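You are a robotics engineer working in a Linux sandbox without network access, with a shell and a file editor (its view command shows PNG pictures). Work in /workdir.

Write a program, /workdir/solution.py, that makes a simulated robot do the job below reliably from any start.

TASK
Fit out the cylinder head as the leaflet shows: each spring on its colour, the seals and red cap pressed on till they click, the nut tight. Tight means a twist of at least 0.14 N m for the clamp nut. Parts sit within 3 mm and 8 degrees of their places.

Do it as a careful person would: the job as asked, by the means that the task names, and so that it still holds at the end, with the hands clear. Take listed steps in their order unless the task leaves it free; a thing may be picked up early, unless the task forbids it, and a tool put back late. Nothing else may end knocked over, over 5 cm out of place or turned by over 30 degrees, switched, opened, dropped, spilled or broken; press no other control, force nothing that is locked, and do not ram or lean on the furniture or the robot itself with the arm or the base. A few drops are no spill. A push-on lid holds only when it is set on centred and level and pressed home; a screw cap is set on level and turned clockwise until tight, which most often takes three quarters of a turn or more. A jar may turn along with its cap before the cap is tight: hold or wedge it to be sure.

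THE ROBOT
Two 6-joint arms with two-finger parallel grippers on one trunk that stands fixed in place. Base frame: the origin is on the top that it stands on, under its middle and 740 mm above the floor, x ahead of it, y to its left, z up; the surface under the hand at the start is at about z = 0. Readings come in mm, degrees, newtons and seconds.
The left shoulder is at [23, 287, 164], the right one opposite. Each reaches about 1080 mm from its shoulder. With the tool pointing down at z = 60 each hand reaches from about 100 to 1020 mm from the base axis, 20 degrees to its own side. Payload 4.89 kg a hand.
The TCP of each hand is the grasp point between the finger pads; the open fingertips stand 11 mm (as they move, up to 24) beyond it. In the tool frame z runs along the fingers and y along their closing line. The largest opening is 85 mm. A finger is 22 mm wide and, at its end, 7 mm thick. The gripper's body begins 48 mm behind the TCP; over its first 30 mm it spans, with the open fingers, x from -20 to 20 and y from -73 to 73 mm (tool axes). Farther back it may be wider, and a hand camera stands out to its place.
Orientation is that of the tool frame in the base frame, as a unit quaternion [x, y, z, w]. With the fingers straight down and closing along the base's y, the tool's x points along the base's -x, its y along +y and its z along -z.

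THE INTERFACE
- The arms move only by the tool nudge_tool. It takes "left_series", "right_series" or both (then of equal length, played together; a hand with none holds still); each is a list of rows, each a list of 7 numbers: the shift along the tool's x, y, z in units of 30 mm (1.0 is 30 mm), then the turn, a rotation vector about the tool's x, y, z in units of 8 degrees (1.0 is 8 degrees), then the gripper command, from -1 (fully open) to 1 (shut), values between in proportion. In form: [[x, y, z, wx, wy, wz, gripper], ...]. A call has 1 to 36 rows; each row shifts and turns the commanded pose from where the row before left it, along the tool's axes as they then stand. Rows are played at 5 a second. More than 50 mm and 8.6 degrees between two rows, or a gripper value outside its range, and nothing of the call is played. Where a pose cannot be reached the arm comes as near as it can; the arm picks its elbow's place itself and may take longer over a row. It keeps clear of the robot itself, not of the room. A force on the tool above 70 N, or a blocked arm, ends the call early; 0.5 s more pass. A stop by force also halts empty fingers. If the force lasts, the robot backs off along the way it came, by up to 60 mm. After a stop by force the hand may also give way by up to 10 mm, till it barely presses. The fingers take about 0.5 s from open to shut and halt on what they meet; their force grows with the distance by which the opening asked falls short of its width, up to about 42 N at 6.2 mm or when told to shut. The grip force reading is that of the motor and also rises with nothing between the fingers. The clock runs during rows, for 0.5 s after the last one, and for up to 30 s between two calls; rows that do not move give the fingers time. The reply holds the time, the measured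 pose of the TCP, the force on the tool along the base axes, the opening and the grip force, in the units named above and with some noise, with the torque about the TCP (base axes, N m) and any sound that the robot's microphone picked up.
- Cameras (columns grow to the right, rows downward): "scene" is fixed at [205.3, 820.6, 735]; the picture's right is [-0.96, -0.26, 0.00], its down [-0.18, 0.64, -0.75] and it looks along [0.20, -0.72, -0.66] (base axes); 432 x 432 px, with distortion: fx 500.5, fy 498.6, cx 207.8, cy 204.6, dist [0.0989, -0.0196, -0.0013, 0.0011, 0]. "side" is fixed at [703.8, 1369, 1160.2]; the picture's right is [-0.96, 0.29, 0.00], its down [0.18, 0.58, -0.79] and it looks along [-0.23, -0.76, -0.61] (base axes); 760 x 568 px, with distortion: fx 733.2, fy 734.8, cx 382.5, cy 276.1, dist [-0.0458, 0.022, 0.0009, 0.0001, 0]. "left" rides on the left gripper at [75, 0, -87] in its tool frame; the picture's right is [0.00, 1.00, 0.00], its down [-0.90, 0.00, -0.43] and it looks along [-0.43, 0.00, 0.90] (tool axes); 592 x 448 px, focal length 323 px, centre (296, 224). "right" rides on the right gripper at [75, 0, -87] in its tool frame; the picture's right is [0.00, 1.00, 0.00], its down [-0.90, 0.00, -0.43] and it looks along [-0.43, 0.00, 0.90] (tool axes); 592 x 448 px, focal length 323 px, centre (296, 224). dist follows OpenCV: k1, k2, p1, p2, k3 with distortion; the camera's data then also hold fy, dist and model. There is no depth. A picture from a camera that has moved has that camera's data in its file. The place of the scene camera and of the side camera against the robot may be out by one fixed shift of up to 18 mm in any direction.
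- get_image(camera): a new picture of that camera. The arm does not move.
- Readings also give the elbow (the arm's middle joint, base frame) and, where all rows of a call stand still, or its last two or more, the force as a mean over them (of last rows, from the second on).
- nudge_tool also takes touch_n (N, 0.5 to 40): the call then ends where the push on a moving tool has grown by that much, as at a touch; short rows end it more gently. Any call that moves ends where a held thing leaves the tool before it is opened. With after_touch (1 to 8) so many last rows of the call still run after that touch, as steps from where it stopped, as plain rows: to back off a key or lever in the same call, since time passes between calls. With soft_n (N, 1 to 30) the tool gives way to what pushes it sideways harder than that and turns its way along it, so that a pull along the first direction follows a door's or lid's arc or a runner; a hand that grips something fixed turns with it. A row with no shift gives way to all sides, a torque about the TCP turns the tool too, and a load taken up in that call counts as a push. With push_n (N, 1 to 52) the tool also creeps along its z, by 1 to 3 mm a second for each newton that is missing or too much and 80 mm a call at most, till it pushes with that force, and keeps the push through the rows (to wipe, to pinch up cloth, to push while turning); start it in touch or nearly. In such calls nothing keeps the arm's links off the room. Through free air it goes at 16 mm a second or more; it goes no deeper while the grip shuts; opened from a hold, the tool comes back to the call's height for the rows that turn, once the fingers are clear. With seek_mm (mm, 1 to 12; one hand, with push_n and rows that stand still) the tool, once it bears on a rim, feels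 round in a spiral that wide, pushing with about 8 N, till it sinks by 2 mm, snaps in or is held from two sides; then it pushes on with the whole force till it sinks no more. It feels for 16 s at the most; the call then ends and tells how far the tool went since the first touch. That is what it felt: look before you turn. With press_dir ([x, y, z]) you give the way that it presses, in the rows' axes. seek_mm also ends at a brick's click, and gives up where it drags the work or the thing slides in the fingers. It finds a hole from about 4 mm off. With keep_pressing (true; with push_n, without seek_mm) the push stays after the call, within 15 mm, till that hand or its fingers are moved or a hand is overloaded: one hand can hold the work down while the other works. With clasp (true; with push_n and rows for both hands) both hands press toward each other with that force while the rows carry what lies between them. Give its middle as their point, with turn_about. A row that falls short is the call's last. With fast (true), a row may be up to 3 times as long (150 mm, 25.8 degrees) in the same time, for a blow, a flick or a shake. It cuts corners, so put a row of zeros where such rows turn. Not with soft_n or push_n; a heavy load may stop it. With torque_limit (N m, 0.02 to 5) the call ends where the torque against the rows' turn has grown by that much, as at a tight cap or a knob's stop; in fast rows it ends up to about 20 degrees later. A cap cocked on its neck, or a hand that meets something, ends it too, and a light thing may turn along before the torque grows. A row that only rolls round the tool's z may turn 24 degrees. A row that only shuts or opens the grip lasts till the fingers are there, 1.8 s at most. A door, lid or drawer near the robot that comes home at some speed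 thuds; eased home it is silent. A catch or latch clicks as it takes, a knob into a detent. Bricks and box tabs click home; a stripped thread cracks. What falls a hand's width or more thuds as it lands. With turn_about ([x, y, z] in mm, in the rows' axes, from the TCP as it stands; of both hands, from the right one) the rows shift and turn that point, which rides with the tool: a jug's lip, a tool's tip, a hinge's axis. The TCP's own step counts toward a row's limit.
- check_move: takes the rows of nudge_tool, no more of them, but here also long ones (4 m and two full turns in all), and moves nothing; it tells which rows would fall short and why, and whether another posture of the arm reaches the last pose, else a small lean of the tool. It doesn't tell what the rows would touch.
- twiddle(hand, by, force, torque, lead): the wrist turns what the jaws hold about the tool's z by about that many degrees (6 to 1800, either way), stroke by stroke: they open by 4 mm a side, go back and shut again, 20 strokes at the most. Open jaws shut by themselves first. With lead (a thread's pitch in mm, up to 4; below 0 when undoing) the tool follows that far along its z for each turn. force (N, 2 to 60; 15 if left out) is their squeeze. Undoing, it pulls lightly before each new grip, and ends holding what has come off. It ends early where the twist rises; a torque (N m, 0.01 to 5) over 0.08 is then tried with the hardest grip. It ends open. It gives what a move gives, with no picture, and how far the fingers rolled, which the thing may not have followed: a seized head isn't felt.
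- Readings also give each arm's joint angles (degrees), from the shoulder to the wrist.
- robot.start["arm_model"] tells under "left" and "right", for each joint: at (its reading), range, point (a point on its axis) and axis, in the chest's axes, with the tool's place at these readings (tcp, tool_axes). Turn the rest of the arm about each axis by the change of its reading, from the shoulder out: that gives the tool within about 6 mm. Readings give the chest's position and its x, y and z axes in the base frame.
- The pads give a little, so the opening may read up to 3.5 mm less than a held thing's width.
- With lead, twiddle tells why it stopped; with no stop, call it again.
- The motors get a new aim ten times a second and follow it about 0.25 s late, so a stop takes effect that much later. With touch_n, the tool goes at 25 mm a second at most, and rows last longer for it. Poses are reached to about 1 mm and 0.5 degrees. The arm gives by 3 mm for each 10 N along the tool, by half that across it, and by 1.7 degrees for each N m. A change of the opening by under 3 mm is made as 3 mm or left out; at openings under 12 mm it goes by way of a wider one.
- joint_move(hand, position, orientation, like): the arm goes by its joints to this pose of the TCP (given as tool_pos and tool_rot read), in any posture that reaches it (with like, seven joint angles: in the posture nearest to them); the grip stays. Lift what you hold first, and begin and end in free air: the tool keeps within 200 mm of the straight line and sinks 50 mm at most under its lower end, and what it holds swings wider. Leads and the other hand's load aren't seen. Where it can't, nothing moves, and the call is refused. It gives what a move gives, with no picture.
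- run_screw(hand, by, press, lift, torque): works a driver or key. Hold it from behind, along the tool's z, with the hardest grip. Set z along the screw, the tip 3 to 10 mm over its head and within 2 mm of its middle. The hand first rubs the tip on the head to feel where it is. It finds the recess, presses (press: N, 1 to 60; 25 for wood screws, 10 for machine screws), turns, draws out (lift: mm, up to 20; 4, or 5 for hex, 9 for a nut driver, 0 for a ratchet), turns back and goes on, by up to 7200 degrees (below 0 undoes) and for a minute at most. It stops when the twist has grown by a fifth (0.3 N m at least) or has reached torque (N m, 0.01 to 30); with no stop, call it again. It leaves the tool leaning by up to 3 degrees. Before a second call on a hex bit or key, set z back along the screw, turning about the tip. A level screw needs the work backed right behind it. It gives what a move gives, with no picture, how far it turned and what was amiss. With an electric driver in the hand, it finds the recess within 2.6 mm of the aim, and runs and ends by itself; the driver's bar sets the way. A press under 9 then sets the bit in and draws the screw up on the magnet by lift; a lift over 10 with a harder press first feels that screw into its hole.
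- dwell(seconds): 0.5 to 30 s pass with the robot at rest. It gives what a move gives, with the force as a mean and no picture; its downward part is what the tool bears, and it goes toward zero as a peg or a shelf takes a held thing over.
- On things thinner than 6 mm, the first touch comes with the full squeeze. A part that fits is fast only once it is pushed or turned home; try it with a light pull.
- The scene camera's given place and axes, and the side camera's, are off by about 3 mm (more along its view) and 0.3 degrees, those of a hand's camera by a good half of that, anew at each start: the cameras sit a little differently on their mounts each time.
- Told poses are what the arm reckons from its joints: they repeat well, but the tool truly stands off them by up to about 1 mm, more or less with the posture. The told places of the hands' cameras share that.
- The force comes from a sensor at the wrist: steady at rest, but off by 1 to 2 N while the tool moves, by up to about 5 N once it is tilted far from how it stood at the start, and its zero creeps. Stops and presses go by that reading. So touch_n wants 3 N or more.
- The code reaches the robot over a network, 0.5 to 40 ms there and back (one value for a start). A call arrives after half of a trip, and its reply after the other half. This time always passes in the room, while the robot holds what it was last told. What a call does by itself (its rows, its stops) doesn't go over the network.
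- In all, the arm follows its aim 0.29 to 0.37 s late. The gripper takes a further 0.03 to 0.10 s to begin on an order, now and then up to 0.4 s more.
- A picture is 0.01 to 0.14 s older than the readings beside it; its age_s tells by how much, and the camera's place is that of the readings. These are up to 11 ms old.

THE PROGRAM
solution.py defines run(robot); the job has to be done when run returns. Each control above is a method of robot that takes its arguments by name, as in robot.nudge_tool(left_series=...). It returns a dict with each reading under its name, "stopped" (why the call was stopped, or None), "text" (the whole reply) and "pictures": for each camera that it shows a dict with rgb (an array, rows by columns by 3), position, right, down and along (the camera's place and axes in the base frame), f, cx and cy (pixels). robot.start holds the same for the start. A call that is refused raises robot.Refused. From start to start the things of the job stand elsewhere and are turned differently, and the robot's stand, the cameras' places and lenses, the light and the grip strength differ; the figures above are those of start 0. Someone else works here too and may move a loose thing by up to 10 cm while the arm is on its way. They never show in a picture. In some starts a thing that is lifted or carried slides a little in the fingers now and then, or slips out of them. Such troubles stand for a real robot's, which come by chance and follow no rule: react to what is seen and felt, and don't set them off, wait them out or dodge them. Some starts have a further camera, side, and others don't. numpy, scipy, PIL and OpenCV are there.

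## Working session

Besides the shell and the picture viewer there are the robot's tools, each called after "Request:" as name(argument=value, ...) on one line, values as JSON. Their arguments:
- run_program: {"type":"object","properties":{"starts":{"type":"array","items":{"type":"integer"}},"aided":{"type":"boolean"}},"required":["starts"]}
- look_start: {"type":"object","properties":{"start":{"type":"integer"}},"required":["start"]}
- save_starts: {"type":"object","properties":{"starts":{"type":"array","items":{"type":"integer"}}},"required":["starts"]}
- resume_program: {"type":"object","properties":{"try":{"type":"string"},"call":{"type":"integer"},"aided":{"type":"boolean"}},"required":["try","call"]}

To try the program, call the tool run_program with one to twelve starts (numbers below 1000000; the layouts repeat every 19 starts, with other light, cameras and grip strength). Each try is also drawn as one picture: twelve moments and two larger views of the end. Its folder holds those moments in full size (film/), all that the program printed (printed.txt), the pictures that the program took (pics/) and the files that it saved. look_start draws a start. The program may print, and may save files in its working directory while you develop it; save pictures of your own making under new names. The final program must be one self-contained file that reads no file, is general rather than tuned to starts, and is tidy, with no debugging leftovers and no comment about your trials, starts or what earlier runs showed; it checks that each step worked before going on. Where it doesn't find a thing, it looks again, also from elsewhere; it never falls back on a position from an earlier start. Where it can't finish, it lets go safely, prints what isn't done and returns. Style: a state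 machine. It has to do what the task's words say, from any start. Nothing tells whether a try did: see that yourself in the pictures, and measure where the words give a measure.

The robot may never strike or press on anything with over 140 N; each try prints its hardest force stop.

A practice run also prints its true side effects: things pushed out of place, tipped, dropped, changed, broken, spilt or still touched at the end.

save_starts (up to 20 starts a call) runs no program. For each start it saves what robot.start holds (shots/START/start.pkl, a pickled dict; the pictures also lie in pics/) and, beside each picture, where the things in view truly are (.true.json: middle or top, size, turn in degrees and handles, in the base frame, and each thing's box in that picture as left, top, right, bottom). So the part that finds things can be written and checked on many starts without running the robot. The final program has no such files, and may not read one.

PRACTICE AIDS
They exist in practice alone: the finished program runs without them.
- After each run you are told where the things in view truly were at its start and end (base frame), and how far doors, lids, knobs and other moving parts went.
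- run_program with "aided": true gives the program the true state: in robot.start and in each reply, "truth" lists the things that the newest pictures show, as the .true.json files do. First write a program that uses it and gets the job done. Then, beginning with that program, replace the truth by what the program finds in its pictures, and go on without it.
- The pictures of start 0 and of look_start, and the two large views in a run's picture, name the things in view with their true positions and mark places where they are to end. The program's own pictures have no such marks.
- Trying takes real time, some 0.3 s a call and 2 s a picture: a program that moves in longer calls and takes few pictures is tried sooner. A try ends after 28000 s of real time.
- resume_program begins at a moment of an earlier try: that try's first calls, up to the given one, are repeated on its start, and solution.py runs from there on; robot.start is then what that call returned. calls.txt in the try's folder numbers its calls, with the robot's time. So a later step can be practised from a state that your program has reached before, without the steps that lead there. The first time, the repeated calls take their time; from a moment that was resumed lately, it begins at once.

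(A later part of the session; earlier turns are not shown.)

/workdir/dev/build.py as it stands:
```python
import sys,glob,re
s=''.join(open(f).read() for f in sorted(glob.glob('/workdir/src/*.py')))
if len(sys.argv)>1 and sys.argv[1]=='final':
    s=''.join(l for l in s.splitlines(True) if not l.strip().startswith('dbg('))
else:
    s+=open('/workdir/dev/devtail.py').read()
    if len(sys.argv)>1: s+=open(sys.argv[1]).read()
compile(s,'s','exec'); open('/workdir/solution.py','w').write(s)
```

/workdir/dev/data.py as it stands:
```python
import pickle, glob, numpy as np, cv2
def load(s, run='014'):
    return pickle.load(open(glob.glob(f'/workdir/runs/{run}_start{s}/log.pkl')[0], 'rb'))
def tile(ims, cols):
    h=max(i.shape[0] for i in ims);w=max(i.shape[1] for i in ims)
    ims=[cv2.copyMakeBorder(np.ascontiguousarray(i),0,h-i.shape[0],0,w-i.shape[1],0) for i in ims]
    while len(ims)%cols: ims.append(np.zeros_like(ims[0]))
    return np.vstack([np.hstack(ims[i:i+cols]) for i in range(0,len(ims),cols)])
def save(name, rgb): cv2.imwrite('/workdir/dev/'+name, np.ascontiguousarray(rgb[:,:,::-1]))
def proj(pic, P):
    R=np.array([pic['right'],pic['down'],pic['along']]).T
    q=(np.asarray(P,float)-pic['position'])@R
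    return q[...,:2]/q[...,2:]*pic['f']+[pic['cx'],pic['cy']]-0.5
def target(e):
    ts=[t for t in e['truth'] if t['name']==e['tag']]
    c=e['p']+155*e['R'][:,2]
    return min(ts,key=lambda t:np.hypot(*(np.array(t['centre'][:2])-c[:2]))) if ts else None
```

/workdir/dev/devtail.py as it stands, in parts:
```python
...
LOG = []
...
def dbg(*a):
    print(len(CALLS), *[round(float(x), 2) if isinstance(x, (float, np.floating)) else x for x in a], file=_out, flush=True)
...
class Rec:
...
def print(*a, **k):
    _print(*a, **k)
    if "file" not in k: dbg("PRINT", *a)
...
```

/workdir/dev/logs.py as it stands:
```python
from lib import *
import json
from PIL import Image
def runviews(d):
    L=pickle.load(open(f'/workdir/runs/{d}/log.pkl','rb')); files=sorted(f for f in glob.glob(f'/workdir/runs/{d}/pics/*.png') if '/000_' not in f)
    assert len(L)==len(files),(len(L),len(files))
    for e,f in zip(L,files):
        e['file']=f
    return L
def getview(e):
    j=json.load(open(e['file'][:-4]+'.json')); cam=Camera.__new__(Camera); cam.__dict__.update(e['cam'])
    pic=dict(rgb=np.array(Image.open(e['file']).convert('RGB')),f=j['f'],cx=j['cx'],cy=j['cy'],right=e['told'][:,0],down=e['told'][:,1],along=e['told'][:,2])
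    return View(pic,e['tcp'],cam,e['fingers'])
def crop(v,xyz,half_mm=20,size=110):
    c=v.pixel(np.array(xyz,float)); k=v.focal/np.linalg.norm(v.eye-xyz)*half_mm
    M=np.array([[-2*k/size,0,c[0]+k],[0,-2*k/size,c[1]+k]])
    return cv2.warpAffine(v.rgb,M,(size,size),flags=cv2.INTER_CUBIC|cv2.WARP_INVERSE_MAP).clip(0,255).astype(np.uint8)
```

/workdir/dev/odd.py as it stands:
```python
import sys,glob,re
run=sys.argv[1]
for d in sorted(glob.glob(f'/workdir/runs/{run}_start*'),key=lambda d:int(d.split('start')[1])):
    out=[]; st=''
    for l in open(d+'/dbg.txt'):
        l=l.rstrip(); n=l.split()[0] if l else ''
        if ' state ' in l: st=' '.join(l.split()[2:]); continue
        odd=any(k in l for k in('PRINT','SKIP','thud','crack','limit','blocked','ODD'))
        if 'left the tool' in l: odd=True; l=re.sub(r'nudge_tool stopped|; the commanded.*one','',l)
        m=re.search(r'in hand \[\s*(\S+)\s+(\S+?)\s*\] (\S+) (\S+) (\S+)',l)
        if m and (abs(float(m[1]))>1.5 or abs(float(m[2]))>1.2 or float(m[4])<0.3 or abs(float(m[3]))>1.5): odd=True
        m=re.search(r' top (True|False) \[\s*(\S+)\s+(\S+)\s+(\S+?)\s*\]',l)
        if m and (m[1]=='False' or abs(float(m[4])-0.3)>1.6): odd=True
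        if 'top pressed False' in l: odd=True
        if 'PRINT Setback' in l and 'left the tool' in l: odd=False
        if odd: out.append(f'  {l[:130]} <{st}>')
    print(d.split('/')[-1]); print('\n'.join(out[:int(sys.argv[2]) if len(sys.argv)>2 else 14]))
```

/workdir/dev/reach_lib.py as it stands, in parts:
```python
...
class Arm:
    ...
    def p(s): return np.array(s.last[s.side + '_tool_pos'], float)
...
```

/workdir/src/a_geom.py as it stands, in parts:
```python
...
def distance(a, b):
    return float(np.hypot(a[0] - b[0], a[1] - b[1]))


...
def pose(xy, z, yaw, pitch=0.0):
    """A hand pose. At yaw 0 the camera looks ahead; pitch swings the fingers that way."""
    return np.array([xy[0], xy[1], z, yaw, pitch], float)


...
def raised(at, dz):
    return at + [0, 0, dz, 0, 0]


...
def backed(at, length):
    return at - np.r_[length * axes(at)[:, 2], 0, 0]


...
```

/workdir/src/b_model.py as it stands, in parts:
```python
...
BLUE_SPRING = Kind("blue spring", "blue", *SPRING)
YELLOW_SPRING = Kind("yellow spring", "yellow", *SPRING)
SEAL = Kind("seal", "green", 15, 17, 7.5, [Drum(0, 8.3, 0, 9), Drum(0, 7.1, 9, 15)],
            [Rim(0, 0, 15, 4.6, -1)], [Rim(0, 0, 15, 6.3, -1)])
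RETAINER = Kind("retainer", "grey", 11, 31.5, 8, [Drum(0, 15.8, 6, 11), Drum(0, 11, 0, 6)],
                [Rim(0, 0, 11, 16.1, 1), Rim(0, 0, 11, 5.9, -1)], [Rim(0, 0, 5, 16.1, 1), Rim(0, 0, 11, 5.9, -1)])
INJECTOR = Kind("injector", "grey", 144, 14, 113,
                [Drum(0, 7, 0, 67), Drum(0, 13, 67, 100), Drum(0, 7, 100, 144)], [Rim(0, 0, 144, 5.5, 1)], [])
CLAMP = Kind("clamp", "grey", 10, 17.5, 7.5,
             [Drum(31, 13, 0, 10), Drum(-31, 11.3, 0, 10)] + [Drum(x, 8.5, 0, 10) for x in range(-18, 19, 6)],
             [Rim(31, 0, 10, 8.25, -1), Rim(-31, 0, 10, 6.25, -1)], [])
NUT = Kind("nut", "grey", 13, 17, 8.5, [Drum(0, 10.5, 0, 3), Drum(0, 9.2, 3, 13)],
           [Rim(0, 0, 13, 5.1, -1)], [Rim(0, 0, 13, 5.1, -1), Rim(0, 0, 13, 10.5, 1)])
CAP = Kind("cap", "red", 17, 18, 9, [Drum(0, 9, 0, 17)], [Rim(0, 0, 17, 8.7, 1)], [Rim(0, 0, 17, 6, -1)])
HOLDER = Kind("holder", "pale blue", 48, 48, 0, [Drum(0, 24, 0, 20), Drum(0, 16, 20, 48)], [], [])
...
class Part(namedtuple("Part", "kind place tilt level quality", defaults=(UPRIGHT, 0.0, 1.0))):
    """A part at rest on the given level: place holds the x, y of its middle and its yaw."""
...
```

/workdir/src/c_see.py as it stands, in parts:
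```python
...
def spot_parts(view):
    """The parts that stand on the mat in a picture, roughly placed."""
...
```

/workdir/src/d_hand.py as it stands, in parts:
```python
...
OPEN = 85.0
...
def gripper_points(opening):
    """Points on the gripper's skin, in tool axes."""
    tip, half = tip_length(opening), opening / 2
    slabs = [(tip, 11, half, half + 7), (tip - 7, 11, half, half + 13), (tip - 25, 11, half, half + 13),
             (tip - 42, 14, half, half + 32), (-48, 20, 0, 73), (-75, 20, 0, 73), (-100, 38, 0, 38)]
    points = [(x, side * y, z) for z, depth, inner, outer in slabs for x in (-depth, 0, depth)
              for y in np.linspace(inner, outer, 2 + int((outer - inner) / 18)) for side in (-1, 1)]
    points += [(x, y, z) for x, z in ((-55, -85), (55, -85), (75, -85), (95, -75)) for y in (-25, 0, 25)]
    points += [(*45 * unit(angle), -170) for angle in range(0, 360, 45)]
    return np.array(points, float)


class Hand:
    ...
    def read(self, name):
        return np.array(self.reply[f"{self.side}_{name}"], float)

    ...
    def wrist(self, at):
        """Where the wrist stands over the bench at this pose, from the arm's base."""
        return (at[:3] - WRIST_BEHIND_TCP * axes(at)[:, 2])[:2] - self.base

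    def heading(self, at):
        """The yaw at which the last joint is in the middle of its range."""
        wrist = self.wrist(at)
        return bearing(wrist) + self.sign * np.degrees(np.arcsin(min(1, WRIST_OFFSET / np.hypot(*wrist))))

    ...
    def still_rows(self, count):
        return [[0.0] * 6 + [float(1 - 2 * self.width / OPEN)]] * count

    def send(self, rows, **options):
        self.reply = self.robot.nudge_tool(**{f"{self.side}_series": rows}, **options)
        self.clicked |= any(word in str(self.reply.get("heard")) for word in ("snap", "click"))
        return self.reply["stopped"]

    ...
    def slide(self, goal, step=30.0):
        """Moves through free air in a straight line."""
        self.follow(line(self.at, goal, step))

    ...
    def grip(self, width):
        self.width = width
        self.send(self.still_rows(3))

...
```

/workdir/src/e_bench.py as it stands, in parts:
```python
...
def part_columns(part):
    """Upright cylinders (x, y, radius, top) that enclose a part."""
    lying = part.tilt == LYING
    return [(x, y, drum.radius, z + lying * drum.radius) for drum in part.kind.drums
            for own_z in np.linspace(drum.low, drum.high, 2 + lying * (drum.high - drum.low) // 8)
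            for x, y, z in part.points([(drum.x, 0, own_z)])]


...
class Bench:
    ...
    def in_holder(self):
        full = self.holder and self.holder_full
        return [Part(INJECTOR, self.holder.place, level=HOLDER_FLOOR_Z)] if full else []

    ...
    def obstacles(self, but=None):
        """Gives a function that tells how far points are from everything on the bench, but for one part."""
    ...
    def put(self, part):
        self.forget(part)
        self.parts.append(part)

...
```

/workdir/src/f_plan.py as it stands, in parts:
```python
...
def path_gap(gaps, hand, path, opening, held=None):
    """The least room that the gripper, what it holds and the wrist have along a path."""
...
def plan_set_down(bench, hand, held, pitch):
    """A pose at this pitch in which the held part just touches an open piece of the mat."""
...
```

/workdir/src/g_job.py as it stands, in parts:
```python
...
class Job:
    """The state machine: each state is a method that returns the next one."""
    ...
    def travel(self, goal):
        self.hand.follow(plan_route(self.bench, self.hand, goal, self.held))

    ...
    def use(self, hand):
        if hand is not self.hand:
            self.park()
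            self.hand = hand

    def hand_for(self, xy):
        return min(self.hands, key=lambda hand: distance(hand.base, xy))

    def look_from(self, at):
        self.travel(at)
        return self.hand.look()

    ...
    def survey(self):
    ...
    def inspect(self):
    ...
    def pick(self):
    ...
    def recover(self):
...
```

```bash
cd /workdir; python dev/odd.py 023 10; echo; grep -n -B12 -A3 "met something" runs/023_start18/dbg.txt | head -70 | cut -c1-250
```

```text
023_start5
  267 PRINT Setback: the fingers did not close on the seal <pick seal>
  290 in hand [ 1.58 -0.1 ] 0.0 0.97 17.2 <pick seal>
  493 in hand [ 1.57 -0.02] 0.0 0.58 31.6 <pick retainer>
023_start11
  598 in hand [-0.53  1.23] 0.0 1.0 14.1 <carry injector>
023_start14
  327 in hand [-0.23  2.11] 0.0 0.25 30.4 <carry yellow spring>
  360    stopped:  in row 11 (left hand): the held thing left the tool [480.1, 109.2, 275.1] [429.2, -520.3, 339.5] <carry yellow spring>
  360    heard: thud <carry yellow spring>
  462    stopped:  in row 7 (left hand): the held thing left the tool [225.1, 213.7, 91.5] [429.2, -520.3, 339.5] <pick retainer>
  521    stopped:  in row 10 (left hand): the held thing left the tool [432.6, 119.4, 134.8] [429.2, -520.3, 339.5] <carry retainer>
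  521    heard: thud <carry retainer>
  543 PRINT Setback: the fingers did not close on the retainer <pick retainer>
  564 PRINT Setback: the fingers did not close on the retainer <pick retainer>
  586 PRINT Setback: the fingers did not close on the retainer <pick retainer>
  608 PRINT Setback: the fingers did not close on the retainer <pick retainer>
023_start15

023_start16
  243    stopped:  in row 7 (left hand): the held thing left the tool [414.1, 233.5, 150.0] [430.5, -520.2, 339.6] <carry blue spring>
  287 PRINT Setback: the blue spring is not where it was <inspect blue spring>
  287 PRINT Setback: -1.183529411764706 is not a number from -1 to 1 <recover blue spring>
  287 PRINT Setback: -1.183529411764706 is not a number from -1 to 1 <recover blue spring>
  287 PRINT Setback: -1.183529411764706 is not a number from -1 to 1 <recover blue spring>
  287 PRINT Setback: -1.183529411764706 is not a number from -1 to 1 <recover blue spring>
  287 PRINT Setback: -1.183529411764706 is not a number from -1 to 1 <recover blue spring>
  287 PRINT Setback: -1.183529411764706 is not a number from -1 to 1 <recover blue spring>
  287 PRINT Setback: -1.183529411764706 is not a number from -1 to 1 <recover blue spring>
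  289 PRINT Not done: blue spring <finish blue spring>
023_start17
  107 PRINT Setback: the fingers did not close on the seal <pick seal>
  695 PRINT Setback: the retainer is not where it was <inspect retainer>
  695 PRINT Setback: -1.1929411764705882 is not a number from -1 to 1 <recover retainer>
  695 PRINT Setback: -1.1929411764705882 is not a number from -1 to 1 <recover retainer>
  695 PRINT Setback: -1.1929411764705882 is not a number from -1 to 1 <recover retainer>
  695 PRINT Setback: -1.1929411764705882 is not a number from -1 to 1 <recover retainer>
  695 PRINT Setback: -1.1929411764705882 is not a number from -1 to 1 <recover retainer>
  695 PRINT Setback: -1.1929411764705882 is not a number from -1 to 1 <recover retainer>
  695 PRINT Setback: -1.1929411764705882 is not a number from -1 to 1 <recover retainer>
  697 PRINT Not done: retainer <finish retainer>
023_start18
  103 PRINT Setback: the fingers met something on the way to the seal <pick seal>
  119 PRINT Setback: the fingers met something on the way to the seal <pick seal>
  130 PRINT Setback: the fingers met something on the way to the seal <pick seal>
  146 PRINT Setback: the fingers met something on the way to the seal <pick seal>
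  161 PRINT Setback: the fingers met something on the way to the seal <pick seal>
  177 PRINT Setback: the fingers met something on the way to the seal <pick seal>
  191 PRINT Setback: the fingers met something on the way to the seal <pick seal>
  207 PRINT Setback: the fingers met something on the way to the seal <pick seal>
  210 PRINT Not done: seal <finish seal>
  210 PRINT Not done: seal <finish seal>

20-81 state fasten seal
21-81 state press_seal seal
22-84 neck [-0.23  0.04  0.27] 14.3 [1.1 0.2 1.3]
23-85    pushed 20 [-1.8 -4.2 19.3] [202.   35.1 105.6] 14.3
24-87    pushed 30 [-3.1 -6.  29.4] [202.2  35.1 105.5] 14.3
25-89    heard: snap
26-89    pushed 40 [-3.6 -7.5 33.4] [202.3  34.9 103.2] 14.3
27-92 state choose seal
28-92 state inspect seal
29-93 plan [ 313.45 -187.53  135.21] 0 Grasp(at=array([ 313.45, -187.53,   26.73,  375.21,    0.  ]), width=17, opening=31.0, swing=None)
30-96 plan [ 313.25 -187.3   135.21] 0 Grasp(at=array([ 313.25, -187.3 ,   26.73,  375.21,    0.  ]), width=17, opening=31.0, swing=None)
31-96 state pick seal
32:103 PRINT Setback: the fingers met something on the way to the seal
33-103 state recover seal
34-107 state choose seal
35-107 state inspect seal
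36-108 plan [ 313.25 -187.3   135.21] 0 Grasp(at=array([ 313.25, -187.3 ,   26.73,  375.21,    0.  ]), width=17, opening=31.0, swing=None)
37-111 plan [ 313.44 -187.06  135.21] 0 Grasp(at=array([ 313.44, -187.06,   26.73,  375.21,    0.  ]), width=17, opening=31.0, swing=None)
38-111 state pick seal
39:119 PRINT Setback: the fingers met something on the way to the seal
40-119 state recover seal
41-123 state choose seal
42-123 state inspect seal
43-124 plan [ 313.44 -187.06  135.21] 0 Grasp(at=array([ 313.44, -187.06,   26.73,  375.21,    0.  ]), width=17, opening=31.0, swing=None)
44-127 plan [ 313.26 -187.21  135.21] 0 Grasp(at=array([ 313.26, -187.21,   26.73,  375.21,    0.  ]), width=17, opening=31.0, swing=None)
45-127 state pick seal
46:130 PRINT Setback: the fingers met something on the way to the seal
47-130 state recover seal
48-134 state choose seal
49-134 state inspect seal
50-135 plan [ 313.26 -187.21  135.21] 0 Grasp(at=array([ 313.26, -187.21,   26.73,  375.21,    0.  ]), width=17, opening=31.0, swing=None)
51-138 plan [ 312.9  -187.11  135.21] 0 Grasp(at=array([ 312.9 , -187.11,   26.73,  375.21,    0.  ]), width=17, opening=31.0, swing=None)
52-138 state pick seal
53:146 PRINT Setback: the fingers met something on the way to the seal
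54-146 state recover seal
55-150 state choose seal
56-150 state inspect seal
57-151 plan [ 312.9  -187.11  135.21] 0 Grasp(at=array([ 312.9 , -187.11,   26.73,  375.21,    0.  ]), width=17, opening=31.0, swing=None)
58-154 plan [ 313.27 -187.17  135.21] 0 Grasp(at=array([ 313.27, -187.17,   26.73,  375.21,    0.  ]), width=17, opening=31.0, swing=None)
59-154 state pick seal
60:161 PRINT Setback: the fingers met something on the way to the seal
61-161 state recover seal
62-165 state choose seal
63-165 state inspect seal
64-166 plan [ 313.27 -187.17  135.21] 0 Grasp(at=array([ 313.27, -187.17,   26.73,  375.21,    0.  ]), width=17, opening=31.0, swing=None)
65-169 plan [ 313.02 -187.    135.21] 0 Grasp(at=array([ 313.02, -187.  ,   26.73,  375.21,    0.  ]), width=17, opening=31.0, swing=None)
66-169 state pick seal
67:177 PRINT Setback: the fingers met something on the way to the seal
68-177 state recover seal
69-181 state choose seal
70-181 state inspect seal
71-182 plan [ 313.02 -187.    135.21] 0 Grasp(at=array([ 313.02, -187.  ,   26.73,  375.21,    0.  ]), width=17, opening=31.0, swing=None)
72-185 plan [ 313.08 -187.25  135.21] 0 Grasp(at=array([ 313.08, -187.25,   26.73,  375.21,    0.  ]), width=17, opening=31.0, swing=None)
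73-185 state pick seal
74:191 PRINT Setback: the fingers met something on the way to the seal
75-191 state recover seal
76-195 state choose seal
77-195 state inspect seal
78-196 plan [ 313.08 -187.25  135.21] 0 Grasp(at=array([ 313.08, -187.25,   26.73,  375.21,    0.  ]), width=17, opening=31.0, swing=None)
79-199 plan [ 313.69 -187.34  135.21] 0 Grasp(at=array([ 313.69, -187.34,   26.73,  375.21,    0.  ]), width=17, opening=31.0, swing=None)
80-199 state pick seal
81:207 PRINT Setback: the fingers met something on the way to the seal
82-207 state finish seal
83-210 PRINT Not done: seal
84-210 PRINT Not done: seal
```

```bash
cd /workdir; grep -n -B8 -A3 "not where it was" runs/023_start17/dbg.txt | head -40 | cut -c1-250; echo; sed -n '/state choose retainer/,$p' runs/023_start14/dbg.txt | grep -v "^[0-9]* state \(choose\|inspect\)" | cut -c1-220 | head -120
```

```text
223-674 state insert retainer
224-682 felt [-0.53  0.04  0.61] [0.5 0.3 0.5]
225-684 state fasten retainer
226-684 state check_seat retainer
227-688 top True [-0.01 -0.11  0.03] 15.5
228-689 state choose retainer
229-689 state inspect retainer
230-692 plan [226.89 434.23  76.26] 0 Grasp(at=array([229.01, 435.52,  27.22, 391.26, -25.  ]), width=31.5, opening=45.5, swing=0)
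231:695 PRINT Setback: the retainer is not where it was
232-695 state recover retainer
233-695 PRINT Setback: -1.1929411764705882 is not a number from -1 to 1
234-695 state recover retainer

403 plan [  91.97   79.57 -166.47] 0 Grasp(at=array([ 91.97,  79.57,  26.47, -61.47,   0.  ]), width=31.5, opening=45.5, swing=None)
407 plan [  92.4    79.26 -166.47] 0 Grasp(at=array([ 92.4 ,  79.26,  26.47, -61.47,   0.  ]), width=31.5, opening=45.5, swing=None)
407 state pick retainer
417 gripped [-0.3  -0.86 -0.47] 32.0 53.0 [-0.3  0.1  0.2]
418 in hand [0.07 0.14] 0.0 0.56 32.0
419 state carry retainer
422 head [320.05 -99.97  -0.23] 0.78
422 in hand [-0.47 -0.  ] 0.0 0.49 32.0
422 state insert retainer
430 felt [0.33 0.5  1.5 ] [-0.2 -0.3  1.3]
432 state fasten retainer
432 state check_seat retainer
441 top True [ 0.21 -0.6  -0.37] 16.3
443 plan [225.58 213.33  54.93] 0 Grasp(at=array([225.58, 213.33,  26.47, 339.93,   0.  ]), width=31.5, opening=45.5, swing=None)
446 plan [225.45 213.66  54.93] 0 Grasp(at=array([225.45, 213.66,  26.47, 339.93,   0.  ]), width=31.5, opening=45.5, swing=None)
446 state pick retainer
460 gripped [ 0.65 -0.16  0.73] 31.4 52.7 [ 0.6 -0.4 -0.5]
461 in hand [-0.13  0.01] 0.0 0.61 31.4
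462    stopped: nudge_tool stopped in row 7 (left hand): the held thing left the tool; the commanded pose is now the measured one [225.1, 213.7, 91.5] [429.2, -520.3, 339.5]
462 PRINT Setback: stopped in row 7 (left hand): the held thing left the tool
462 state recover retainer
467 plan [326.44 169.08 131.89] 0 Grasp(at=array([326.44, 169.08,  26.47, 341.89,   0.  ]), width=31.5, opening=45.5, swing=None)
470 plan [325.89 168.85 131.89] 0 Grasp(at=array([325.89, 168.85,  26.47, 341.89,   0.  ]), width=31.5, opening=45.5, swing=None)
470 state pick retainer
479 gripped [-0.69  0.15  0.03] 31.4 53.2 [ 0.3 -0.1 -0.2]
480 in hand [-0.02  0.12] 0.0 0.5 31.4
481 state carry retainer
483 head [ 319.79 -100.15   -0.21] 0.55
483 in hand [ 0.42 -0.08] 0.0 0.47 31.4
483 state insert retainer
491 felt [-0.48 -0.32  1.6 ] [ 0.6 -0.3  1. ]
493 state fasten retainer
493 state check_seat retainer
498 top True [ 0.09 -0.07 -0.17] 16.0
500 plan [ 402.5   283.71 -143.32] 0 Grasp(at=array([402.5 , 283.71,  26.47,   6.68,   0.  ]), width=31.5, opening=45.5, swing=None)
504 plan [ 402.57  284.22 -143.32] 0 Grasp(at=array([402.57, 284.22,  26.47,   6.68,   0.  ]), width=31.5, opening=45.5, swing=None)
504 state pick retainer
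518 gripped [-0.07  0.28 -0.17] 32.0 52.6 [ 0.3 -0.2  0.6]
519 in hand [ 0.37 -0.  ] 0.0 0.58 32.0
520 state carry retainer
521    stopped: nudge_tool stopped in row 10 (left hand): the held thing left the tool; the commanded pose is now the measured one [432.6, 119.4, 134.8] [429.2, -520.3, 339.5]
521    heard: thud
521 PRINT Setback: stopped in row 10 (left hand): the held thing left the tool
521 state recover retainer
526 plan [ 229.63  287.89 -149.35] 0 Grasp(at=array([230.76, 287.9 ,  26.82,   0.65, -15.  ]), width=31.5, opening=45.5, swing=0)
529 plan [ 230.75  288.52 -149.35] 0 Grasp(at=array([231.89, 288.53,  26.82,   0.65, -15.  ]), width=31.5, opening=45.5, swing=0)
529 state pick retainer
543 gripped [1.21 0.57 3.78] 21.8 50.7 [-0.3  0.2 13.9]
543 PRINT Setback: the fingers did not close on the retainer
543 state recover retainer
549 plan [ 229.32  289.   -171.6 ] 0 Grasp(at=array([230.44, 289.16,  26.82,   8.4 , -15.  ]), width=31.5, opening=45.5, swing=0)
552 plan [ 229.08  289.15 -171.6 ] 0 Grasp(at=array([230.2 , 289.31,  26.82,   8.4 , -15.  ]), width=31.5, opening=45.5, swing=0)
552 state pick retainer
564 gripped [1.8  0.69 4.68] 20.8 49.0 [ 1.9  4.  13.7]
564 PRINT Setback: the fingers did not close on the retainer
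564 state recover retainer
571 plan [ 222.4   301.85 -171.68] 0 Grasp(at=array([223.53, 301.72,  26.82,  -6.68, -15.  ]), width=31.5, opening=45.5, swing=0)
575 plan [ 222.5   301.63 -171.68] 0 Grasp(at=array([223.63, 301.5 ,  26.82,  -6.68, -15.  ]), width=31.5, opening=45.5, swing=0)
575 state pick retainer
586 gripped [ 1.17 -1.1   3.58] 21.8 53.3 [-0.2 -0.5 13.6]
586 PRINT Setback: the fingers did not close on the retainer
586 state recover retainer
594 plan [219.08 301.51 155.54] 0 Grasp(at=array([220.2 , 301.32,  26.82, 350.54, -15.  ]), width=31.5, opening=45.5, swing=0)
599 plan [219.23 301.11 155.54] 0 Grasp(at=array([220.35, 300.92,  26.82, 350.54, -15.  ]), width=31.5, opening=45.5, swing=0)
599 state pick retainer
608 gripped [ 1.85 -0.12  3.88] 21.8 52.3 [ 3.   1.2 11.9]
608 PRINT Setback: the fingers did not close on the retainer
608 state recover retainer
616 plan [ 218.1   301.02 -169.4 ] 0 Grasp(at=array([219.17, 300.64,  26.82, -19.4 , -15.  ]), width=31.5, opening=45.5, swing=0)
621 plan [ 218.09  301.21 -169.4 ] 0 Grasp(at=array([219.17, 300.83,  26.82, -19.4 , -15.  ]), width=31.5, opening=45.5, swing=0)
621 state pick retainer
635 gripped [ 0.13 -0.23  0.28] 30.7 52.3 [0.3 0.  1. ]
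636 state put_down retainer
637 set down at [301.32 229.49  27.15 -19.25 -15.  ]
638    stopped: nudge_tool stopped in row 6 (left hand): the held thing left the tool; the commanded pose is now the measured one [309.4, 226.3, 76.1] [429.1, -520.5, 339.5]
638 PRINT Setback: stopped in row 6 (left hand): the held thing left the tool
638 state recover retainer
643 plan [ 353.95  203.3  -167.01] 0 Grasp(at=array([353.95, 203.3 ,  26.47, -17.01,   0.  ]), width=31.5, opening=45.5, swing=None)
646 plan [ 352.38  203.86 -167.01] 0 Grasp(at=array([352.38, 203.86,  26.47, -17.01,   0.  ]), width=31.5, opening=45.5, swing=None)
646 state pick retainer
657 gripped [ 0.32 -0.26  2.53] 20.8 50.7 [-1.7  1.2 10.4]
657 PRINT Setback: the fingers did not close on the retainer
657 state recover retainer
663 plan [353.49 203.09 131.55] 0 Grasp(at=array([353.49, 203.09,  26.47, 341.55,   0.  ]), width=31.5, opening=45.5, swing=None)
666 plan [352.26 203.54 131.55] 0 Grasp(at=array([352.26, 203.54,  26.47, 341.55,   0.  ]), width=31.5, opening=45.5, swing=None)
666 state pick retainer
675 gripped [0.14 0.16 2.73] 20.8 52.6 [-1.8  0.8  8.8]
675 PRINT Setback: the fingers did not close on the retainer
675 state finish retainer
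678 PRINT Not done: retainer
678 PRINT Not done: retainer
678 PRINT Not done: injector
678 PRINT Not done: clamp
678 PRINT Not done: nut
678 PRINT Not done: cap
```

```bash
cd /workdir; head -20 runs/023_start18/dbg.txt | cut -c1-200; cat > dev/t1.py <<'E'
from logs import *
from data import tile, save
L=runviews('023_start18')
for i,e in enumerate(L[:22]):
    v=getview(e)
    print(i,e['n'],e['side'],v.tcp.round(),[(p.kind.name,p.place.round(),round(p.quality,2)) for p in spot_parts(v) if p.kind is HOLDER])
E
cd dev; cat lib.py | head -20; python t1.py
```

```text
0 state survey seal
38 calibrated left [170.08  -0.03  -0.1 ] 0.94 [  -1.35  -30.04 -110.      0.05   -0.24    0.01]
54 calibrated right [169.86  -0.04   0.06] 0.89 [   0.22  -29.42 -110.01   -0.03   -0.03   -0.02]
54 parts 16
54 state choose seal
54 state inspect seal
55 plan [ 302.83 -115.25  110.42] 0 Grasp(at=array([ 302.83, -115.25,   26.73,  365.42,    0.  ]), width=17, opening=31.0, swing=None)
58 plan [ 302.6  -115.05  110.42] 0 Grasp(at=array([ 302.6 , -115.05,   26.73,  365.42,    0.  ]), width=17, opening=31.0, swing=None)
58 state pick seal
66 gripped [ 0.1  -0.05  0.07] 16.7 42.6 [0.8 0.2 0.8]
67 in hand [ 0.3  -0.03] 0.0 0.89 16.7
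68 state carry seal
70 head [169.96  -0.16   0.04] 0.85
70 in hand [0.19 0.  ] 0.0 0.81 16.7
70 state insert seal
78 felt [ 0.28  0.44 23.8 ] [1.  0.3 0.6]
79    stopped: nudge_tool stopped in row 4 (right hand): it sank and bears again, or is held from two sides; the commanded pose is now the measured one [429.0, 520.1, 339.4] [201.9, 35.0, 96.8]
79    pushed 10 [1.1 0.6 2.4] [201.9  35.   96.8] 16.7
79 sought [ 0.08  0.35 -0.3 ] [1.1 0.6 2.4]
81 state fasten seal
import sys; sys.path.insert(0,'/workdir/dev')
from data import *
import glob as _g
exec(compile(''.join(open(f).read() for f in sorted(_g.glob('/workdir/src/*.py'))),'sol','exec'))
np.set_printoptions(precision=2,suppress=True,linewidth=200)
def mkview(e,cam):
    k=gripper_points(e['w']); return View(e['pic'],e['p'],cam,[e['p']+k[(sd*k[:,1]>0)&(k[:,2]>-40)]@e['R'].T for sd in(-1,1)])
def views(s,run='014'):
    L=load(s,run); out={}
    for side in('left','right'):
        E=[e for e in L if e['side']==side]
        cam=Camera(E[0]['pic'],E[0]['p']); cam.mat=commonest_colour([e['pic']['rgb'] for e in E if e['tag']=='survey'])
        for e in E: e['view']=mkview(e,cam)
        out[side]=E
    return out
def calibrated(s,run='014',verbose=False):
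    V=views(s,run)
    for side in V:
        vs=[e['view'] for e in V[side] if e['tag']=='head']
        g=[fit_rims([v],HEAD_RIMS,[find_head(v)[1]],(3,2.5))[0] for v in vs]
0 8 right [ 431. -400.  340.] []
1 10 right [ 270. -400.  340.] [('holder', array([ 250., -189.,   88.]), np.float64(0.9))]
2 12 right [ 270. -130.  340.] [('holder', array([ 249., -187., -163.]), np.float64(0.81))]
3 14 right [ 430. -130.  341.] []
4 18 left [430. 400. 340.] []
5 20 left [271. 400. 340.] []
6 22 left [269. 130. 340.] [('holder', array([ 249., -191.,   93.]), np.float64(0.93))]
7 24 left [431. 130. 340.] []
8 26 left [171. -38. 340.] [('holder', array([ 250., -191.,  116.]), np.float64(0.92))]
9 28 left [201.  32. 340.] []
10 31 left [141.  32. 340.] []
11 33 left [171. -23. 195.] []
12 36 left [172.  28. 195.] []
13 38 left [171.   2. 195.] [('holder', array([ 250., -192.,  115.]), np.float64(0.92))]
14 43 right [171. -40. 339.] [('holder', array([ 250., -190.,  137.]), np.float64(0.92))]
15 45 right [200.  30. 340.] [('holder', array([ 250., -190.,   84.]), np.float64(0.9))]
16 47 right [140.  30. 340.] [('holder', array([ 250., -191.,  114.]), np.float64(0.93))]
17 49 right [169. -25. 195.] [('holder', array([ 250., -191.,  112.]), np.float64(0.92))]
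18 52 right [170.  25. 195.] []
19 54 right [170.  -0. 196.] []
20 57 right [ 303. -116.  176.] [('holder', array([ 249., -189., -138.]), np.float64(0.87))]
21 67 right [ 303. -115.   27.] []
```

View /workdir/runs/023_start18/film.png

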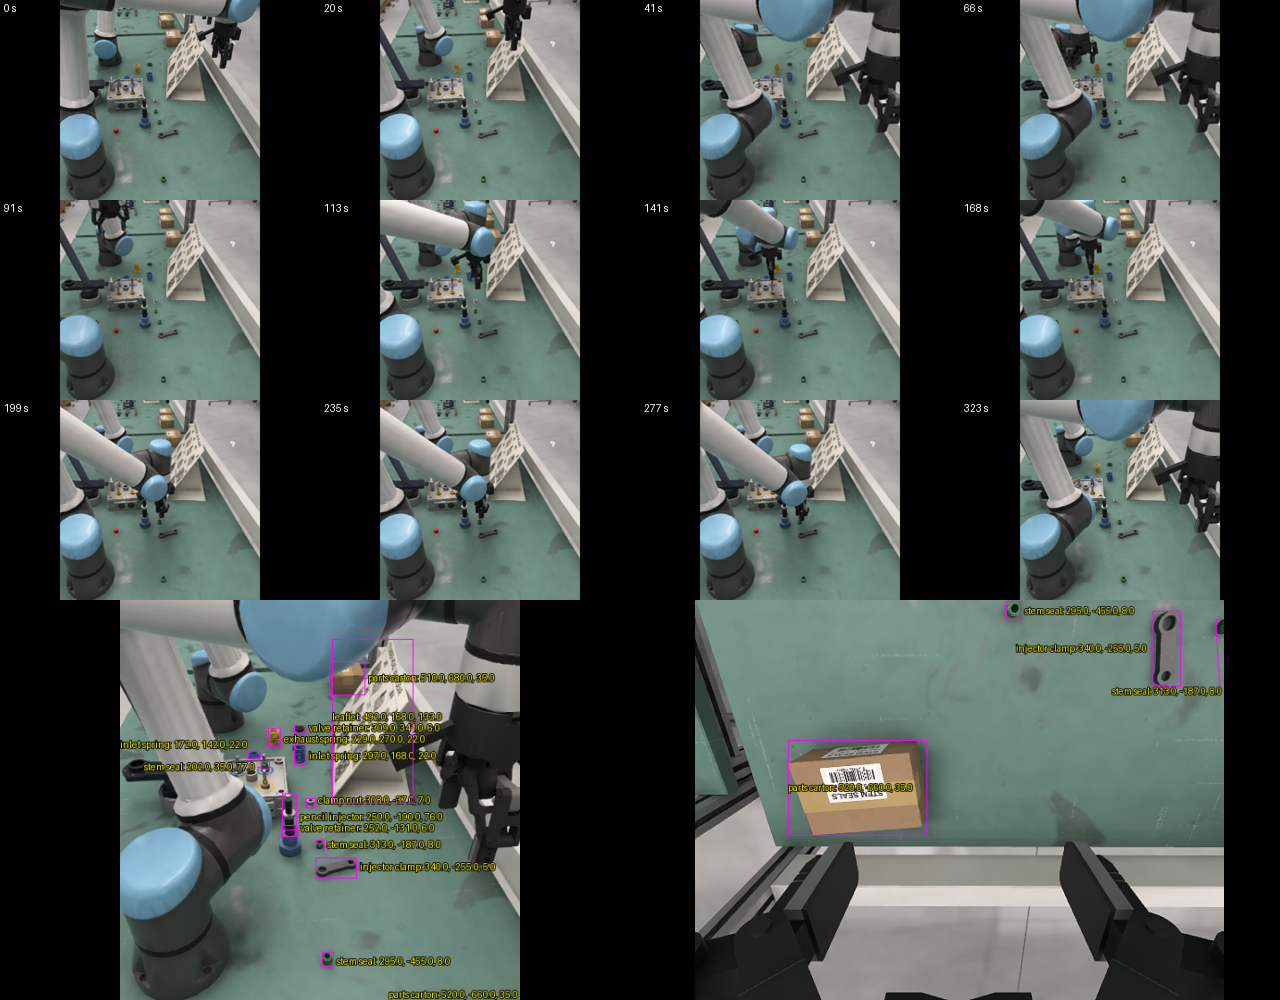

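```bash
cd /workdir/dev; cat > t1.py <<'E'
from logs import *
from data import tile, save
L=runviews('023_start17')
e=L[-1]; v=getview(e); print(e['n'],v.tcp,[(p.kind.name,p.place.round(),round(p.quality,2)) for p in spot_parts(v)])
print([ (t['name'],t['centre']) for t in e['truth']])
ims=[v.rgb.astype(np.uint8)]
L=runviews('023_start14')
for e in L:
    if e['n'] in (528,529,530,574,575): ims.append(getview(e).rgb.astype(np.uint8)); break
save('v.png',tile(ims,2))
E
python t1.py
```

```text
695 [283.5 468.5 163.6] [('retainer', array([227., 435.,  71.]), np.float64(0.88))]
[('inlet spring', [302.0, 35.0, 82.0]), ('valve retainer', [302.0, -36.0, 104.0]), ('inlet spring', [238.0, 35.0, 82.0]), ('valve retainer', [227.0, 435.0, 6.0]), ('exhaust spring', [238.0, -36.0, 82.0]), ('valve retainer', [302.0, 35.0, 104.0]), ('exhaust spring', [302.0, -36.0, 82.0]), ('valve retainer', [238.0, 35.0, 104.0]), ('pencil injector', [350.0, -190.0, 76.0]), ('injector clamp', [532.0, -190.0, 5.0]), ('stem seal', [238.0, -35.0, 77.0]), ('stem seal', [302.0, -35.0, 77.0]), ('stem seal', [238.0, 35.0, 77.0]), ('stem seal', [302.0, 35.0, 77.0]), ('clamp nut', [88.0, -39.0, 7.0]), ('injector cap', [426.0, -360.0, 9.0])]
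```

View /workdir/dev/v.png

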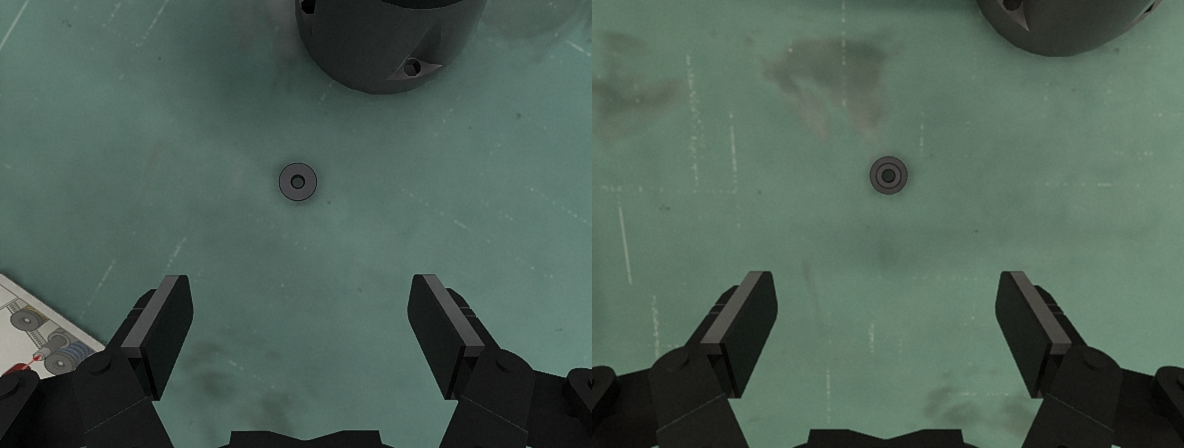

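```bash
cd /workdir; python - <<'E'
import re
p='src/d_hand.py'; s=open(p).read()
s=s.replace("""    points += [(x, y, z) for x, z in ((-55, -85), (55, -85), (75, -85), (95, -75)) for y in (-25, 0, 25)]
""","""    points += [(x, y, z) for x, z in ((-55, -85), (50, -85), (65, -85), (80, -85), (95, -75))
               for y in (-25, -12, 0, 12, 25)]
""")
s=s.replace("        self.width = width\n        self.send","        self.width = min(float(width), OPEN)\n        self.send")
open(p,'w').write(s)
p='src/e_bench.py'; s=open(p).read()
s=s.replace("return [(x, y, drum.radius, z + lying * drum.radius) for drum","return [(x, y, max(drum.radius, z / 10), z + lying * drum.radius) for drum")
open(p,'w').write(s)
E
cat > dev/drop.py <<'E'

# dev: let parts fall on the mat and take pictures of how they rest
NAME={'stem seal':'seal','inlet spring':'blue spring','exhaust spring':'yellow spring','valve retainer':'retainer','pencil injector':'injector','injector clamp':'clamp','clamp nut':'nut','injector cap':'cap'}
def droptest(self):
    self.survey()
    rng=np.random.default_rng(int(abs(self.bench.head[0])*100))
    order=[SEAL,SEAL,SEAL,NUT,CAP,RETAINER,RETAINER,BLUE_SPRING,YELLOW_SPRING,CLAMP,INJECTOR]
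    done=[]
    for kind in order:
        try:
            c=[p for p in self.bench.parts+self.bench.in_holder() if p.kind is kind and all(distance(p.place,d)>20 for d in done)]
            self.part=max(c,key=lambda p:min(min(distance(p.place,b) for b in self.bench.bases),400))
            self.use(self.hand_for(self.part.place)); h=self.hand
            self.inspect(); self.pick()
            at=plan_set_down(self.bench,h,self.held,-rng.uniform(25,55) if kind is not INJECTOR else -35)
            self.travel(raised(at,rng.uniform(20,70) if kind is not INJECTOR else 5)); h.grip(60); h.send(h.still_rows(10)); self.held=None
            h.width=OPEN; h.slide(backed(h.at,100))
            before=[p.place for p in self.bench.parts if p.kind is kind]
            self.look_from(pose(at,340,h.heading(pose(at,0,0)))); 
            T=[t for t in self.robot.truth if NAME.get(t['name'])==kind.name and t['centre'][2]<40 and all(distance(t['centre'],b)>5 for b in before)]
            t=min(T,key=lambda t:distance(t['centre'],at)); xy=np.array(t['centre'][:2]); done.append(xy)
            dbg("TRUE",t); LOG[-1]['tag']=(kind.name,xy,t['tilt'])
            self.bench.put(Part(kind,np.r_[xy,0],90 if 45<t['tilt']<135 else 0))
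            hd=h.heading(pose(xy,0,0))
            for yaw,pitch,back in((0,0,150),(rng.uniform(60,120),0,150),(rng.uniform(-90,90),-25,150),(rng.uniform(-90,90),0,70),(rng.uniform(-90,90),-25,70)):
                g=backed(pose(xy,27,hd+yaw,pitch),back)
                if path_gap(self.bench.obstacles(),h,[g],OPEN)<5 or np.hypot(*h.wrist(g))<240: continue
                try: self.look_from(g)
                except Setback: continue
                LOG[-1]['tag']=(kind.name,xy,t['tilt'])
        except Exception as e:
            dbg("ODD",traceback.format_exc()[-300:].replace("\n"," "))
            try: self.held=None; self.recover()
            except Exception as e: dbg("ODD2",e)
def run(robot):
    try: droptest(Job(Rec(robot)))
    finally: pickle.dump(LOG, open("log.pkl", "wb"))
E
python dev/build.py dev/drop.py
```

```text
(no output)
```

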